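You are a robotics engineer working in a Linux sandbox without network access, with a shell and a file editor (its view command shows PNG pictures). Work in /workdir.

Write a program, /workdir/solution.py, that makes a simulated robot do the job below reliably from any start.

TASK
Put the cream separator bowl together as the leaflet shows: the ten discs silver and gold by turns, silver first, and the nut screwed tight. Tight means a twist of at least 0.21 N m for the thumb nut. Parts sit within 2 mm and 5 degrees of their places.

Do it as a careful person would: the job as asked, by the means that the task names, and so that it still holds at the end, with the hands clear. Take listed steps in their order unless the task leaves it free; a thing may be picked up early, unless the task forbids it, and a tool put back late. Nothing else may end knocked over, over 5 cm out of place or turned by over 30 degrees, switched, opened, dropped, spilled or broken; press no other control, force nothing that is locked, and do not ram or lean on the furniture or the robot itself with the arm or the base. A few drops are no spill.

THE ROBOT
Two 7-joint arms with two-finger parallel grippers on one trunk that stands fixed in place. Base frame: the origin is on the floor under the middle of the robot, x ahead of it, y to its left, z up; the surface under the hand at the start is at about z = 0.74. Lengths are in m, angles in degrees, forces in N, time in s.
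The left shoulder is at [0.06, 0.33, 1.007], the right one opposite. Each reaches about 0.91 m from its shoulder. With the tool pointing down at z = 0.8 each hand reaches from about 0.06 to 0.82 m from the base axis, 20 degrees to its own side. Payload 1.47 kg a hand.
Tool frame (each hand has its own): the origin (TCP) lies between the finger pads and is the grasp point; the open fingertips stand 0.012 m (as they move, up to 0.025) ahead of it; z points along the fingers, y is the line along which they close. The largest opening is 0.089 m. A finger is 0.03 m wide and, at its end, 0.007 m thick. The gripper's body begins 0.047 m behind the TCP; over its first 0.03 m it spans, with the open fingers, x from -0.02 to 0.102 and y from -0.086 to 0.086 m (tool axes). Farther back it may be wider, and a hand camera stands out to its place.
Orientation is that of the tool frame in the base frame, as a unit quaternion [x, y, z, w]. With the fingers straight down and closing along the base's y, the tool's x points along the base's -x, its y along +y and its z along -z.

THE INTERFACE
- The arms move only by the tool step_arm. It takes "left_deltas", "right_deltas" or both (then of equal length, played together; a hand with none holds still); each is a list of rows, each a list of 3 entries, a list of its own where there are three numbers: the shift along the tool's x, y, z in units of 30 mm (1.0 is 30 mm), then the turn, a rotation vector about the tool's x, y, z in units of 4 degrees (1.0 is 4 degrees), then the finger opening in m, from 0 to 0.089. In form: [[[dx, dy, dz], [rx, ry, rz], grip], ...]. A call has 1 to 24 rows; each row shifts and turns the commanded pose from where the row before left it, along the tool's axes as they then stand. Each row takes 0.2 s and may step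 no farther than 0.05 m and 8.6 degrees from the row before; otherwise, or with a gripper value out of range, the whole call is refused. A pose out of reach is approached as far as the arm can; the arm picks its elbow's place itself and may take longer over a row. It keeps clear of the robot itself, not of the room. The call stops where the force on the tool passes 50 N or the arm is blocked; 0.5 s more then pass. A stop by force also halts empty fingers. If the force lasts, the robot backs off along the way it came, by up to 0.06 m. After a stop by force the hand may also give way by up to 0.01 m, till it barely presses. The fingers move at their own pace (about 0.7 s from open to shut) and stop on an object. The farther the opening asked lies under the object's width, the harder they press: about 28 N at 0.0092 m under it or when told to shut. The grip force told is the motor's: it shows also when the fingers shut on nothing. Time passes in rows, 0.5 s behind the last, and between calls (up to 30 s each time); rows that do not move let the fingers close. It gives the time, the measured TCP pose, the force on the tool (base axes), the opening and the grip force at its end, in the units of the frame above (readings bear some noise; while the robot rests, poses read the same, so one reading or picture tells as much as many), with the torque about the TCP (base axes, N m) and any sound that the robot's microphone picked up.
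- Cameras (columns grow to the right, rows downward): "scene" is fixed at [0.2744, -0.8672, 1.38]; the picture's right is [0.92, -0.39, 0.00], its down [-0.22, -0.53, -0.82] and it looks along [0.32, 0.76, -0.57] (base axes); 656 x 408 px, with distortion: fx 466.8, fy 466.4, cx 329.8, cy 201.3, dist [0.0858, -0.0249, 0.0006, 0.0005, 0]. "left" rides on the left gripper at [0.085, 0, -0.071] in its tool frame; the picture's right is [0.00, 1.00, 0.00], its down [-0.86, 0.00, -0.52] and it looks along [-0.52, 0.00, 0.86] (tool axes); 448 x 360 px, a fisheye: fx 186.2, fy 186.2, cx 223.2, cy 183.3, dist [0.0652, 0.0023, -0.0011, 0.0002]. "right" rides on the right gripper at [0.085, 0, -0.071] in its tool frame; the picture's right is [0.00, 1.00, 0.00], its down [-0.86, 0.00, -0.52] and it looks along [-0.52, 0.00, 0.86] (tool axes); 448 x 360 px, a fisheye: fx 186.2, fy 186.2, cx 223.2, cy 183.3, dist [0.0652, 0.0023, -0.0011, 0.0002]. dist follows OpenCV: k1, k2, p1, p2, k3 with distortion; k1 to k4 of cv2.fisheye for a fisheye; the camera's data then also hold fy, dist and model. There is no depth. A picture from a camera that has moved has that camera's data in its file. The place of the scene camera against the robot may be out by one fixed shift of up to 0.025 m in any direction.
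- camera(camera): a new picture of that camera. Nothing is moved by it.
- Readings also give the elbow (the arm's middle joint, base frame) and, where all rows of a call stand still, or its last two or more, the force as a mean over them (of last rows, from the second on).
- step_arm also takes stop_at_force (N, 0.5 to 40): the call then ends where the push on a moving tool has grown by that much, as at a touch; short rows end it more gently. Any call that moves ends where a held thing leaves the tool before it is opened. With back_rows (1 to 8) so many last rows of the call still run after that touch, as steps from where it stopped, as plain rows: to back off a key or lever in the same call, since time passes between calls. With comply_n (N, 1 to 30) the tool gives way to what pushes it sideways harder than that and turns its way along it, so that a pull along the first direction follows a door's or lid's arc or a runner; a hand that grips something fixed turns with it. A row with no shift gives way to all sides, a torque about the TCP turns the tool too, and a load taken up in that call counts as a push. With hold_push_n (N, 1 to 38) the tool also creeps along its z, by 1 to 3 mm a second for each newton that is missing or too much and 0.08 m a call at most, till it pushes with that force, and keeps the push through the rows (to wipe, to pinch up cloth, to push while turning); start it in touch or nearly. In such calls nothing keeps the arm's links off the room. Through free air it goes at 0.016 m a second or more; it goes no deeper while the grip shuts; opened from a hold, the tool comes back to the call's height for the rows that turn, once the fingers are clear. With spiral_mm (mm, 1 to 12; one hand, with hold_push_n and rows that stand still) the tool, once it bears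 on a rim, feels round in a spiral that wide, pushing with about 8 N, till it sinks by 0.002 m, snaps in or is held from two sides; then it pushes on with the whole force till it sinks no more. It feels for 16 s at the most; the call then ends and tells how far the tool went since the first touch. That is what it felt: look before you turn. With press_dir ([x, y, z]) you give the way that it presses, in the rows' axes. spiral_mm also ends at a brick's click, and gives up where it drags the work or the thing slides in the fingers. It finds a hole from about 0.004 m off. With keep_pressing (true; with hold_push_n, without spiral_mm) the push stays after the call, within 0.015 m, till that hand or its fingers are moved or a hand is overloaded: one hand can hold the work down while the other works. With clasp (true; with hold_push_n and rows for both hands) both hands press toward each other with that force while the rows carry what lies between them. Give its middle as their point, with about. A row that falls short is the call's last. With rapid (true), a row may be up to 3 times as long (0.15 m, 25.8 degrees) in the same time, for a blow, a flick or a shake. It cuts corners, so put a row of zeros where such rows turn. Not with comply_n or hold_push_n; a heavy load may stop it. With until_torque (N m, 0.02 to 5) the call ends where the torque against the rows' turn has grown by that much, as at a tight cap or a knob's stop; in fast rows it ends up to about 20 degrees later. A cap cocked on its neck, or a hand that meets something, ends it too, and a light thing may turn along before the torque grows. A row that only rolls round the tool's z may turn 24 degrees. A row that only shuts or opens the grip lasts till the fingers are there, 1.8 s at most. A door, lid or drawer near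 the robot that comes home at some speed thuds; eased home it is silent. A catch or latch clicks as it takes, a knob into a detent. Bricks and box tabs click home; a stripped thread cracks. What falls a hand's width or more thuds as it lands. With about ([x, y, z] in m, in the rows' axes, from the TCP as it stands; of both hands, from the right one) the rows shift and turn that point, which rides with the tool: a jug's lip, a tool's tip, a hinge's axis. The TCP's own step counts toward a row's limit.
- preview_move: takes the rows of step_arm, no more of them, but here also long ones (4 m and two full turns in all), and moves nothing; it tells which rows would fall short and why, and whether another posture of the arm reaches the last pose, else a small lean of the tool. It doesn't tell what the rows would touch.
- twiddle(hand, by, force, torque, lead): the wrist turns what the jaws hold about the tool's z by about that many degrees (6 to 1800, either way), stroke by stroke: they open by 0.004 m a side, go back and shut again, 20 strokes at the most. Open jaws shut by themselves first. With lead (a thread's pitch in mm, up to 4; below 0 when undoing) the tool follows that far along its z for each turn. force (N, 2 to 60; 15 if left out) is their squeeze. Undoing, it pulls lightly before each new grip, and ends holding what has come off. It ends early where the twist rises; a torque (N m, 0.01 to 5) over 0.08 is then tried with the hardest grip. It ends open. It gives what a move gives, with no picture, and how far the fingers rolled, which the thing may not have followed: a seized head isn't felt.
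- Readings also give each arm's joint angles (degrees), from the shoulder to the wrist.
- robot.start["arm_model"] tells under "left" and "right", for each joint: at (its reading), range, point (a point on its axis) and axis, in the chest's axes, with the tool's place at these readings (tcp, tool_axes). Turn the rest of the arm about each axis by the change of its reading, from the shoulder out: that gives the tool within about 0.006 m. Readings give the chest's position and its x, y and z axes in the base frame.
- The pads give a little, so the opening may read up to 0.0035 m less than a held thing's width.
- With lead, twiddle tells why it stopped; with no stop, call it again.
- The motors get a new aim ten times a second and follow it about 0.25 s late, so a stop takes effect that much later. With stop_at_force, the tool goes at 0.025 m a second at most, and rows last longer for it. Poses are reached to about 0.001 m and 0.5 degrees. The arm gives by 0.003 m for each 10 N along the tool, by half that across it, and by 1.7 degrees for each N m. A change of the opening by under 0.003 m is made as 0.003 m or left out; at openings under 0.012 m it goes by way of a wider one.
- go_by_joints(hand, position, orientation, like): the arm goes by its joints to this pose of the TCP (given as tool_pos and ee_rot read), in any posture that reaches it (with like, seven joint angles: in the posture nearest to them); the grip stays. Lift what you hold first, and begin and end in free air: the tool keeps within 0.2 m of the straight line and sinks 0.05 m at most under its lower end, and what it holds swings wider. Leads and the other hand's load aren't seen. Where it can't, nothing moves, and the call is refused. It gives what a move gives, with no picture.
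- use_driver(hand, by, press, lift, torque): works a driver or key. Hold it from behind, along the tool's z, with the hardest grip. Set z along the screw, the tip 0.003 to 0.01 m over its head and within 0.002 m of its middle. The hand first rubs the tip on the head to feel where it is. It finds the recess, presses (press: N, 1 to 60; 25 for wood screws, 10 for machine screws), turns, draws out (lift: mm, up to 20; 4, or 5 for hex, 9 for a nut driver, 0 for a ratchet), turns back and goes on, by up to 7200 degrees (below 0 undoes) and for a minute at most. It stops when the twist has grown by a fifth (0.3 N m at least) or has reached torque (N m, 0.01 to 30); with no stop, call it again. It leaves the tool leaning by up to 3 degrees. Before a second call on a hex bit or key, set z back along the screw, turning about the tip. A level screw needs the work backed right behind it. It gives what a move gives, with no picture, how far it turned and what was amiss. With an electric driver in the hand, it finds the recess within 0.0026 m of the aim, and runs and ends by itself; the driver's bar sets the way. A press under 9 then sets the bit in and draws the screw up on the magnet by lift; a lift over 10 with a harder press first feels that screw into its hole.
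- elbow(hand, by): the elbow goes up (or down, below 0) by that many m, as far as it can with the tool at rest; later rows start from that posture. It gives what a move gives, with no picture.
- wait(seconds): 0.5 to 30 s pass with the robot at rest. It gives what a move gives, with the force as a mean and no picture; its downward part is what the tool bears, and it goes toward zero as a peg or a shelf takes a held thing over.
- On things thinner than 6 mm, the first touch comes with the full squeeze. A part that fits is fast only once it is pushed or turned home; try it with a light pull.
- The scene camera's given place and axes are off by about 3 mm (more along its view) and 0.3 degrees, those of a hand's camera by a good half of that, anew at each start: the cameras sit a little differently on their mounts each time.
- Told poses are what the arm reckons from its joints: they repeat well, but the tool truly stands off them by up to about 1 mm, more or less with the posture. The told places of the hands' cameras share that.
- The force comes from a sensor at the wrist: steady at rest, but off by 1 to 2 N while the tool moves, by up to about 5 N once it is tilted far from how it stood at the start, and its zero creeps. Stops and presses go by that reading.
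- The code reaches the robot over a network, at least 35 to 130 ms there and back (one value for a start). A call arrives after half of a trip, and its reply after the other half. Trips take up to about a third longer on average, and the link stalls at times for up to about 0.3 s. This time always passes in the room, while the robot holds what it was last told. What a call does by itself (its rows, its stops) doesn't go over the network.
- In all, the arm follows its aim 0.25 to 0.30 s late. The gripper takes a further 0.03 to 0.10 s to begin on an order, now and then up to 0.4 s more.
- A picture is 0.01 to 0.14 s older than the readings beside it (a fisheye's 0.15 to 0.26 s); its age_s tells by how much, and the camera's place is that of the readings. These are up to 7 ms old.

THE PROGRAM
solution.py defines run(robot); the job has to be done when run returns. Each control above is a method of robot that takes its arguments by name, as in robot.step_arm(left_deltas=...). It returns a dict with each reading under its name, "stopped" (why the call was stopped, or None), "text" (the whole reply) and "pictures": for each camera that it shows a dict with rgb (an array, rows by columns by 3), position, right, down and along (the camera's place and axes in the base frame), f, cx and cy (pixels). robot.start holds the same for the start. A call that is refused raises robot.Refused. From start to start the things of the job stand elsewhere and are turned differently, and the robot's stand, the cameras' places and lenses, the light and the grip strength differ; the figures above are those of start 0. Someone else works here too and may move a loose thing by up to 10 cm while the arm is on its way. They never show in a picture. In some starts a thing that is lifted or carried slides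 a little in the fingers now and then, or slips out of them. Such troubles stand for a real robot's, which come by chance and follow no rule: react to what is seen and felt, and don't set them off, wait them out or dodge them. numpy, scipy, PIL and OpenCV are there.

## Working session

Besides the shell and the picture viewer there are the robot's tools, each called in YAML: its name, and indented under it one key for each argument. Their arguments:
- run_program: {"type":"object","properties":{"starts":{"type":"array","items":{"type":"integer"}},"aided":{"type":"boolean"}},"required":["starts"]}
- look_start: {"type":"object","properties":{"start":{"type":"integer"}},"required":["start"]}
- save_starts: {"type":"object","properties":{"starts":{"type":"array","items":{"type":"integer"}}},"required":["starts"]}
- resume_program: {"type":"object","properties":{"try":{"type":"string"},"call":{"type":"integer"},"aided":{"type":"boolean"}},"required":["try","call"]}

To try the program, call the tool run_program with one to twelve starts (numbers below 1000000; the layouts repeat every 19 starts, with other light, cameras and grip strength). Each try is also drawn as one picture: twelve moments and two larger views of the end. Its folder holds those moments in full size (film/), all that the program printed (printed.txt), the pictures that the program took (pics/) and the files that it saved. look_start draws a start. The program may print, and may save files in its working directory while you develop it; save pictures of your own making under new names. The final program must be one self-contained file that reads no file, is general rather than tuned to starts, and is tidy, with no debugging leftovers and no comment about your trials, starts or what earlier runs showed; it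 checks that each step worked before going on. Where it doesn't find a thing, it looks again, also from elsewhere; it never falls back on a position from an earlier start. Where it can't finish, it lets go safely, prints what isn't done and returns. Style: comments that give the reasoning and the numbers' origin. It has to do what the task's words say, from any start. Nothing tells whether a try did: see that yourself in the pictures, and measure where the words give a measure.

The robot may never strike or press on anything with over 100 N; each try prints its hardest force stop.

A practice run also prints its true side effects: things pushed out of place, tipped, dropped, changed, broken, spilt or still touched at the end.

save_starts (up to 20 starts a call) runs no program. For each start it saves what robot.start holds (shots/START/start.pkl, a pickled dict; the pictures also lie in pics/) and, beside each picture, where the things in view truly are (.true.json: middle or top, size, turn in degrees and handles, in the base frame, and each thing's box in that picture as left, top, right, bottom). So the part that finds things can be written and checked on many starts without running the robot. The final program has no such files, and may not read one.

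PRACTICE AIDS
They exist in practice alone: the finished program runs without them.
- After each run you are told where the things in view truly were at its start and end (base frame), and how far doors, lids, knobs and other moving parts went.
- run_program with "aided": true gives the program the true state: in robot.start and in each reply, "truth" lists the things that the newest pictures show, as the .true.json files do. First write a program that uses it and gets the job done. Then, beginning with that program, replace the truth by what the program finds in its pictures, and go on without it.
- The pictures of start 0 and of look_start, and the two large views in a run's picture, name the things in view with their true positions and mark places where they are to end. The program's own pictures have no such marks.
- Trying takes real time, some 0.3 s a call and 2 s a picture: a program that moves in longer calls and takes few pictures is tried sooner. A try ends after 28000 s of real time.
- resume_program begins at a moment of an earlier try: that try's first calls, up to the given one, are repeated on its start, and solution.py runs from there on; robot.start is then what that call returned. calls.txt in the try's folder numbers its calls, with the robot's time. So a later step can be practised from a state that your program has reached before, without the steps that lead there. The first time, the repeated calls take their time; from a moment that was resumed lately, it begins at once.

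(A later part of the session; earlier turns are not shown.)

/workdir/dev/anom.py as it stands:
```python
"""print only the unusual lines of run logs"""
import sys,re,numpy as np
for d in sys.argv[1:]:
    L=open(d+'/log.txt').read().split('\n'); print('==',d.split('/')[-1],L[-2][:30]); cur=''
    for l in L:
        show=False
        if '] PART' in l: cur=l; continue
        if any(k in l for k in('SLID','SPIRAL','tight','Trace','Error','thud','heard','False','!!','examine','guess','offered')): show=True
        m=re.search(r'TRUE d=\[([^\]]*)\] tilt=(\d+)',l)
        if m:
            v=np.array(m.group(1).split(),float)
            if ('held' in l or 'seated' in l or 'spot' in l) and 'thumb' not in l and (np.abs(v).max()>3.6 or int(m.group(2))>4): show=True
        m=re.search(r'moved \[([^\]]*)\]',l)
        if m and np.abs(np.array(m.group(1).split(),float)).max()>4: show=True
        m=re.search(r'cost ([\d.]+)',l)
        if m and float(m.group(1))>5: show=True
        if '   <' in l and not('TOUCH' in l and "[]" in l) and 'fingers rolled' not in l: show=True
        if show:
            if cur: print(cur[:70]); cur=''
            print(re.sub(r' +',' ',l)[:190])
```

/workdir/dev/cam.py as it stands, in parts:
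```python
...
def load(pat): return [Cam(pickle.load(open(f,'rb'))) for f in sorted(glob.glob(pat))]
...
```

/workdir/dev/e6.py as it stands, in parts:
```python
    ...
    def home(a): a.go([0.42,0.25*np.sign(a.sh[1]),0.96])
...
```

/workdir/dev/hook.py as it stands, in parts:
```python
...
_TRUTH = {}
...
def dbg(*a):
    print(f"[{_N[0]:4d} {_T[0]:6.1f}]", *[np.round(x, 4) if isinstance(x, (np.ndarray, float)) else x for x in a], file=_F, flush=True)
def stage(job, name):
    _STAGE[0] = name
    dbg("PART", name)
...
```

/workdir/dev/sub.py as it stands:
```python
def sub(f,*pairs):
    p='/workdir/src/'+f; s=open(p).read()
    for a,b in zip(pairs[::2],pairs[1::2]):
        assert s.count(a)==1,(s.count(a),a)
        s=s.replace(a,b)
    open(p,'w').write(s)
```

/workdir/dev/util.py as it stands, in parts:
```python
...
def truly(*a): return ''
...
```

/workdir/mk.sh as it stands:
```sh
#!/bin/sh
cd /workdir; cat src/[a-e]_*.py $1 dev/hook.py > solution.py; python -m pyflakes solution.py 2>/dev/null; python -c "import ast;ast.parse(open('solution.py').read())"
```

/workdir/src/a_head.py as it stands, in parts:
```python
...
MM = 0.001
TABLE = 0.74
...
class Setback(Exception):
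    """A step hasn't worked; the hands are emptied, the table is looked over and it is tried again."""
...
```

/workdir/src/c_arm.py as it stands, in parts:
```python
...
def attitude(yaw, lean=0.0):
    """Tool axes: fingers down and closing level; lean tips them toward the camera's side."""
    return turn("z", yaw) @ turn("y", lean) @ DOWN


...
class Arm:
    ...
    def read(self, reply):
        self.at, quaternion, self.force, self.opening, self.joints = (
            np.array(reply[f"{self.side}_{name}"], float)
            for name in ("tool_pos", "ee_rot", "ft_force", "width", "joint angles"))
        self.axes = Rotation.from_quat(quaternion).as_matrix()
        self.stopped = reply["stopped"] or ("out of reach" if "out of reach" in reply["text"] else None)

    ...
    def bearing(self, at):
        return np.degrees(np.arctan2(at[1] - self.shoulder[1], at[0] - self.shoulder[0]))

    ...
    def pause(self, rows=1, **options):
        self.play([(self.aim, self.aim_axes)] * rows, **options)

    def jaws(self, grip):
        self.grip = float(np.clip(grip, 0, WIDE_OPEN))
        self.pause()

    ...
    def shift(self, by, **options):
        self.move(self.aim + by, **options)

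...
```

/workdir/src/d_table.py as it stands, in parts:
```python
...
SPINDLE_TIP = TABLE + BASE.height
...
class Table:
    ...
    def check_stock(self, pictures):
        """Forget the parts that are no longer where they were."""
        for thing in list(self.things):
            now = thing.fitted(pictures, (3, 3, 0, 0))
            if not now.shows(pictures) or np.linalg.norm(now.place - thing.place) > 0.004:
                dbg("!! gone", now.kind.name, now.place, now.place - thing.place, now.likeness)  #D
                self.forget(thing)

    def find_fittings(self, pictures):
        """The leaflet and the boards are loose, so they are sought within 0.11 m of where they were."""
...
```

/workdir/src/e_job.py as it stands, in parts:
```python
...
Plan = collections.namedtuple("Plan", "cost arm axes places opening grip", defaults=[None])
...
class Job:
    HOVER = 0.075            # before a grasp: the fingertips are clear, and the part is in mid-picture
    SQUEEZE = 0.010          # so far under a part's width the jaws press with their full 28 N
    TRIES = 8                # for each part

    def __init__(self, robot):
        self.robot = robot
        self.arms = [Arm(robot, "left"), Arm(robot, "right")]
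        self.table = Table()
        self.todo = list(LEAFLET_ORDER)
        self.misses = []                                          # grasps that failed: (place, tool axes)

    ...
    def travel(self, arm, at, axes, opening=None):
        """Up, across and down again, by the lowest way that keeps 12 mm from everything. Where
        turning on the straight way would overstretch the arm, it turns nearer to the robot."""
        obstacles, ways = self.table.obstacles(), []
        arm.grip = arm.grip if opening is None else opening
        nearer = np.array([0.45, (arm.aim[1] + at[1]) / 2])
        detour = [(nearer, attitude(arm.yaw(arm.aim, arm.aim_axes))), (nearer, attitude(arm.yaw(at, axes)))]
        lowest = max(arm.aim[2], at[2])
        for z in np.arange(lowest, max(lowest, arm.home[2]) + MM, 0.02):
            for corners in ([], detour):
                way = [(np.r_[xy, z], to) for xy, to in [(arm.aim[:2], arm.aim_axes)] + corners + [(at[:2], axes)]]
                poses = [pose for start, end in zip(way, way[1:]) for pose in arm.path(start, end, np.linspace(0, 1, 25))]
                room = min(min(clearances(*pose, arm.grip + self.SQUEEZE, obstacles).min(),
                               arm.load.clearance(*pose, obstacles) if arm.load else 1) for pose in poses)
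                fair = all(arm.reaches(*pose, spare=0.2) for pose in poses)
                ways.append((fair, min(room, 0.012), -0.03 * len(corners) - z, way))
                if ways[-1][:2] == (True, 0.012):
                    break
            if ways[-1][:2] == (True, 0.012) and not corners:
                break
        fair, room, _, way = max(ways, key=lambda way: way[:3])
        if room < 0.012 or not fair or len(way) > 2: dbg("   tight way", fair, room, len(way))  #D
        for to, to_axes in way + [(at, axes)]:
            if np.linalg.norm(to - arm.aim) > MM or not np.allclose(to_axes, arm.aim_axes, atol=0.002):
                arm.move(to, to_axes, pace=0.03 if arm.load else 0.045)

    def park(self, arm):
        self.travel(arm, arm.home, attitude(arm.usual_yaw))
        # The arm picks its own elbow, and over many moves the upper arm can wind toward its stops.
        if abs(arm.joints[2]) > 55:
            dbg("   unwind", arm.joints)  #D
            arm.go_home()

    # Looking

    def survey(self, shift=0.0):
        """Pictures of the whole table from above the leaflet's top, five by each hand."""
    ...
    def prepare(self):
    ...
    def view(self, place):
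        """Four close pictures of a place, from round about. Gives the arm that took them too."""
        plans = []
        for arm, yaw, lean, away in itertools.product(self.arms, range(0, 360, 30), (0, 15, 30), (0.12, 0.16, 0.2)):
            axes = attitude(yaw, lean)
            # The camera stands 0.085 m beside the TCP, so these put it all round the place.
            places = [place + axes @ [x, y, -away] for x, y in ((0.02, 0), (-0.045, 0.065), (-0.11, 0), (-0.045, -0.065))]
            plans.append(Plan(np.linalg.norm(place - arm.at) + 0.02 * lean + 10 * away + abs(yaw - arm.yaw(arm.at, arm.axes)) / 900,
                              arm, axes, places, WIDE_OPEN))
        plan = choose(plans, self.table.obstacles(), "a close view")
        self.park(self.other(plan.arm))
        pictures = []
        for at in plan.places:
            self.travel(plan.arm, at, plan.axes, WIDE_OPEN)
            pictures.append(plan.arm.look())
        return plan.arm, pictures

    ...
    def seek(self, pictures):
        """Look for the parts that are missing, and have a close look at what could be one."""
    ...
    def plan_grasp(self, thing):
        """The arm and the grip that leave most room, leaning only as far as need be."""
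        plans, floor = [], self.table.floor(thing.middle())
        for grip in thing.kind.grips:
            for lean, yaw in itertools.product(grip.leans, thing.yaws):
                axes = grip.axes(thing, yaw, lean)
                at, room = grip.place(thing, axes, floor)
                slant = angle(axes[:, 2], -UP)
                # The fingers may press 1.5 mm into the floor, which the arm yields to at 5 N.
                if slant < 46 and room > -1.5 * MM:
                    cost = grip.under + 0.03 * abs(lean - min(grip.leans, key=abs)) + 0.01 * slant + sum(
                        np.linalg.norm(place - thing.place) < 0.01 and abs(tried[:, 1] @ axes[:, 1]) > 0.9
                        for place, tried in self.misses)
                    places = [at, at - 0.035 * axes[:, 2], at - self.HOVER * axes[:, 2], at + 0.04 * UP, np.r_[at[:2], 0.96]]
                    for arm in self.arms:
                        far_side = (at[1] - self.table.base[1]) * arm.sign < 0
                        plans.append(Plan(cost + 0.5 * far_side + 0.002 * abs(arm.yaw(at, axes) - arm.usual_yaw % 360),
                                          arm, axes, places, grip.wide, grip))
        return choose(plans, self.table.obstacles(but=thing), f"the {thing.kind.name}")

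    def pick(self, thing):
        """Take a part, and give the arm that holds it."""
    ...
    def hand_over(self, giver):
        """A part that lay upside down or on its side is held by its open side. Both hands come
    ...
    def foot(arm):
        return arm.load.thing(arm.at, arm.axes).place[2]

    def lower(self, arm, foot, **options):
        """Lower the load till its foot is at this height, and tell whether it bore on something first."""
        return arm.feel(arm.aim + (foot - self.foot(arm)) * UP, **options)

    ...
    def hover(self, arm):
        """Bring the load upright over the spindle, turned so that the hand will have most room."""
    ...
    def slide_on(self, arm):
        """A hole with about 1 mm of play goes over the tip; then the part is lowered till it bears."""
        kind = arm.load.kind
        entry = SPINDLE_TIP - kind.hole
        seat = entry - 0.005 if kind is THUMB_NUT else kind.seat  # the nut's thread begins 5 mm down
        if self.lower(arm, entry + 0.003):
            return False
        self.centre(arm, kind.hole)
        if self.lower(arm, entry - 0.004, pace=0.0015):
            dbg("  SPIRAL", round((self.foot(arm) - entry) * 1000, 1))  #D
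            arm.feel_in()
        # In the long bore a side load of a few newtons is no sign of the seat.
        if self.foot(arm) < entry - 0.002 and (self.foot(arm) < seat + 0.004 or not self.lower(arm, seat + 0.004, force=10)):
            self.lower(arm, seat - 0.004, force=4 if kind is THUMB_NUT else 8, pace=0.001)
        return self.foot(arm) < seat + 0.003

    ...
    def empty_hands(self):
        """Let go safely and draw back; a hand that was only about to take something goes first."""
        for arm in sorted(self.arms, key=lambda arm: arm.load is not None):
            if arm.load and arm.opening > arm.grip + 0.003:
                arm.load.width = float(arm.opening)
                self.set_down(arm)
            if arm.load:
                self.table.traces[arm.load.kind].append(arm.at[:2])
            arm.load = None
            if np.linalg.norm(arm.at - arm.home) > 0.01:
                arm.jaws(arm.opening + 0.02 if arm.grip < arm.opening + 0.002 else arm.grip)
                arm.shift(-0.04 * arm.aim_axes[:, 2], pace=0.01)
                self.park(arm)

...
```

```bash
cd /workdir && python - <<'E'
exec(open('dev/sub.py').read())
sub('e_job.py','''        lowest = max(arm.aim[2], at[2])
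        for z in np.arange(lowest, max(lowest, arm.home[2]) + MM, 0.02):
            for corners in ([], detour):
                way = [(np.r_[xy, z], to) for xy, to in [(arm.aim[:2], arm.aim_axes)] + corners + [(at[:2], axes)]]
''','''        for z in np.arange(min(max(arm.aim[2], at[2]), self.CRUISE), arm.home[2] + MM, 0.02):
            for corners in ([], detour):
                way = ([(np.maximum(arm.aim, [-1, -1, z]), arm.aim_axes)] + [(np.r_[xy, z], to) for xy, to in corners]
                       + [(np.maximum(at, [-1, -1, z]), axes)])
''','''    TRIES = 8 ''','''    CRUISE = 0.96            # TCP height at which the hood passes over the spindle; higher up, the reach shrinks
    TRIES = 8 ''',"np.r_[at[:2], 0.96]]","np.r_[at[:2], self.CRUISE]]",
'''        self.travel(arm, arm.home, attitude(arm.usual_yaw))
        # The arm picks its own elbow, and over many moves the upper arm can wind toward its stops.
        if abs(arm.joints[2]) > 55:
''','''        try:
            self.travel(arm, arm.home, attitude(arm.usual_yaw))
        except Setback:
            if arm.at[2] < SPINDLE_TIP + 0.06:                    # going by the joints, the tool may sink 0.05 m
                raise
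        # The arm picks its own elbow, and over many moves the upper arm can wind toward its stops.
        if abs(arm.joints[2]) > 55 or np.linalg.norm(arm.at - arm.home) > 0.01:
''','''                arm.shift(-0.04 * arm.aim_axes[:, 2], pace=0.01)
''','''                with contextlib.suppress(Setback):
                    arm.shift(-0.04 * arm.aim_axes[:, 2], pace=0.01)
''','''            plans.append(Plan(np.linalg.norm(place - arm.at) + 0.02''','''            places += [np.maximum(at, [-1, -1, self.CRUISE]) for at in places]
            plans.append(Plan(np.linalg.norm(place - arm.at) + 0.02''','''        for at in plan.places:
''','''        for at in plan.places[:4]:
''','''        if self.lower(arm, entry - 0.004, pace=0.0015):
''','''        if self.lower(arm, entry - 0.004, pace=0.0015) or self.foot(arm) > entry - 0.003:
''')
E
cat > dev/drop.py <<'E'
def run(robot):
    job = Job(robot); job.prepare()
    rng = np.random.default_rng(int(robot.start["right_tool_pos"][0] * 1e5 + robot.start["left_tool_pos"][1] * 1e7) % 99991 + SEED)
    for kind in KINDS:
        stage(job, kind.name)
        for rnd in range(ROUNDS + 1):
            arm = None
            for attempt in range(4):
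                try:
                    if rnd or attempt:
                        job.empty_hands()
                        pictures = job.survey(0.03 * (attempt % 3))
                        for t in _TRUTH["now"]:
                            if t["name"] == kind.name and (t["tilt"] or abs(t["centre"][2] - 0.771) > 0.0015): dbg("!! TRUTH", t["name"], t["centre"], "tilt", t["tilt"])
                        job.table.check_stock(pictures); job.table.find_fittings(pictures); job.seek(pictures)
                    things = [thing for thing in job.table.things if thing.kind is kind]
                    if not things or (rnd and not any(t.stray for t in things)): raise Setback("not found")
                    thing = min(things, key=lambda thing: np.linalg.norm(thing.place - job.table.base) - thing.stray)
                    arm = job.pick(thing)
                    if arm.load.grip.under: arm = job.hand_over(arm)
                    job.hover(arm)
                    dbg("!! HOVERING", truly(kind.name, arm.load.thing(arm.at, arm.axes), arm.axes))
                    break
                except (Setback, robot.Refused) as e:
                    dbg("!! Setback", e); arm = None
            if arm is None:
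                dbg("!! FAILED", kind.name); job.empty_hands(); job.todo.remove(kind); break
            if rnd == 0: home = thing.place
            u = rng.uniform(0, 0.6) if rnd < ROUNDS else 0
            spot = home * (1 - u) + u * job.table.base
            try:
                if rnd == ROUNDS:
                    job.empty_hands(); job.seek(job.survey()); break
                tilt = rng.uniform(0, TILT)
                axes = attitude(arm.bearing(spot) + 180 + rng.uniform(-40, 40), tilt)
                job.travel(arm, np.r_[spot[:2], TABLE + rng.uniform(0.09, 0.16)] - axes @ arm.load.place, axes)
                dbg("!! DROP from", arm.load.thing(arm.at, arm.axes).place, "tilt", round(tilt))
                job.table.traces[kind] = [arm.at[:2]]
                arm.load = None; arm.jaws(0.089); arm.pause(8)
            except Setback as e: dbg("!! Setback in drop", e)
E
printf 'KINDS=[BOWL_HOOD,THUMB_NUT,NECKED_DISC,DISC_CARRIER];ROUNDS=2;TILT=60;SEED=0\n' > dev/x.py; cat dev/drop.py >> dev/x.py; ./mk.sh dev/x.py; grep -n "guess\|examine" runs/024_start48/log.txt | cut -c1-170; grep stock runs/024_start48/log.txt | tail -3
```

```text
19:[  68  115.5]   guess thumb nut [ 0.674  -0.2261  0.7611] 7 0.4968
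22:[  82  161.0]   examine thumb nut [ 0.6754 -0.2248  0.7468] tilt 1 low 0.7394 0.8932 TRUE d=[ 0.6 -0.2  0.2] tilt=0
[  68  115.5]   stock gold disc [ 0.5643 -0.1739  0.763 ] 0.6651
[  68  115.5]   stock bowl hood [ 0.7073 -0.3575  0.74  ] 0.6356
[  68  115.5]   stock disc carrier [0.67   0.1448 0.74  ] 0.4846
```

run_program:
  starts: [46,49]
  aided: true

```text
start 46: the program ran to its end; ended at 1729 s after 1149 calls; force stops 0; side effects: none; picture: runs/025_start46/film.png
truly, at the start (base frame, m): rubber ring middle [0.645, -0.023, 0.757], turned -65.0 degrees; disc carrier middle [0.657, 0.285, 0.769], turned 118.0 degrees; silver disc middle [0.405, 0.228, 0.771], turned -78.0 degrees; gold disc middle [0.432, -0.262, 0.771], turned -118.0 degrees; silver disc middle [0.423, 0.144, 0.771], turned -78.0 degrees; gold disc middle [0.391, -0.338, 0.771], turned -118.0 degrees; silver disc middle [0.44, 0.059, 0.771], turned -78.0 degrees; gold disc middle [0.35, -0.414, 0.771], turned -118.0 degrees; silver disc middle [0.488, 0.245, 0.771], turned -78.0 degrees; gold disc middle [0.506, -0.302, 0.771], turned -118.0 degrees; silver disc middle [0.505, 0.161, 0.771], turned -78.0 degrees; gold disc middle [0.465, -0.378, 0.771], turned -118.0 degrees; necked disc middle [0.523, 0.076, 0.777], turned -78.0 degrees; bowl hood middle [0.673, -0.241, 0.775], turned -73.0 degrees; thumb nut middle [0.632, -0.327, 0.747], turned 95.0 degrees; peg board middle [0.428, -0.358, 0.763], turned -118.0 degrees
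truly, at the end (base frame, m): rubber ring middle [0.658, -0.026, 0.757], turned -78.0 degrees; disc carrier middle [0.739, 0.039, 0.758], turned 128.0 degrees; silver disc middle [0.405, 0.228, 0.771], turned -78.0 degrees; gold disc middle [0.432, -0.262, 0.771], turned -118.0 degrees; silver disc middle [0.423, 0.144, 0.771], turned -78.0 degrees; gold disc middle [0.391, -0.338, 0.771], turned -118.0 degrees; silver disc middle [0.44, 0.059, 0.771], turned -78.0 degrees; gold disc middle [0.35, -0.414, 0.771], turned -118.0 degrees; silver disc middle [0.488, 0.245, 0.771], turned -78.0 degrees; gold disc middle [0.506, -0.302, 0.771], turned -118.0 degrees; silver disc middle [0.505, 0.161, 0.771], turned -78.0 degrees; gold disc middle [0.465, -0.378, 0.771], turned -118.0 degrees; necked disc middle [0.331, 0.019, 0.757], turned -29.0 degrees; bowl hood middle [0.358, -0.113, 0.775], turned -150.0 degrees; thumb nut middle [0.66, -0.14, 0.747], turned 163.0 degrees; peg board middle [0.428, -0.358, 0.763], turned -118.0 degrees

start 49: the program ran to its end; ended at 1653 s after 1043 calls; force stops 0; side effects: none; picture: runs/025_start49/film.png
truly, at the start (base frame, m): rubber ring middle [0.723, 0.044, 0.757], turned -75.0 degrees; disc carrier middle [0.451, 0.187, 0.769], turned 108.0 degrees; silver disc middle [0.623, 0.349, 0.771], turned -85.0 degrees; gold disc middle [0.604, -0.106, 0.771], turned -93.0 degrees; silver disc middle [0.63, 0.264, 0.771], turned -85.0 degrees; gold disc middle [0.599, -0.192, 0.771], turned -93.0 degrees; silver disc middle [0.638, 0.178, 0.771], turned -85.0 degrees; gold disc middle [0.595, -0.278, 0.771], turned -93.0 degrees; silver disc middle [0.706, 0.357, 0.771], turned -85.0 degrees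; gold disc middle [0.688, -0.111, 0.771], turned -93.0 degrees; silver disc middle [0.714, 0.271, 0.771], turned -85.0 degrees; gold disc middle [0.683, -0.197, 0.771], turned -93.0 degrees; necked disc middle [0.722, 0.185, 0.777], turned -85.0 degrees; bowl hood middle [0.812, -0.141, 0.775], turned 179.0 degrees; thumb nut middle [0.765, -0.335, 0.747], turned -116.0 degrees; peg board middle [0.641, -0.195, 0.763], turned -93.0 degrees
truly, at the end (base frame, m): rubber ring middle [0.723, 0.044, 0.757], turned -75.0 degrees; disc carrier middle [0.511, 0.139, 0.769], turned -118.0 degrees; silver disc middle [0.623, 0.349, 0.771], turned -85.0 degrees; gold disc middle [0.603, -0.107, 0.771], turned -97.0 degrees; silver disc middle [0.63, 0.264, 0.771], turned -85.0 degrees; gold disc middle [0.6, -0.193, 0.771], turned -93.0 degrees; silver disc middle [0.638, 0.179, 0.771], turned -89.0 degrees; gold disc middle [0.594, -0.278, 0.771], turned -93.0 degrees; silver disc middle [0.706, 0.357, 0.771], turned -85.0 degrees; gold disc middle [0.689, -0.111, 0.776], turned -83.0 degrees; silver disc middle [0.714, 0.271, 0.771], turned -85.0 degrees; gold disc middle [0.682, -0.197, 0.771], turned -94.0 degrees; necked disc middle [0.867, 0.2, 0.76], turned 12.0 degrees; bowl hood middle [0.49, 0.04, 0.775], turned 106.0 degrees; thumb nut middle [0.483, -0.109, 0.747], turned -173.0 degrees; peg board middle [0.672, 0.267, 0.763], turned -85.0 degrees
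```

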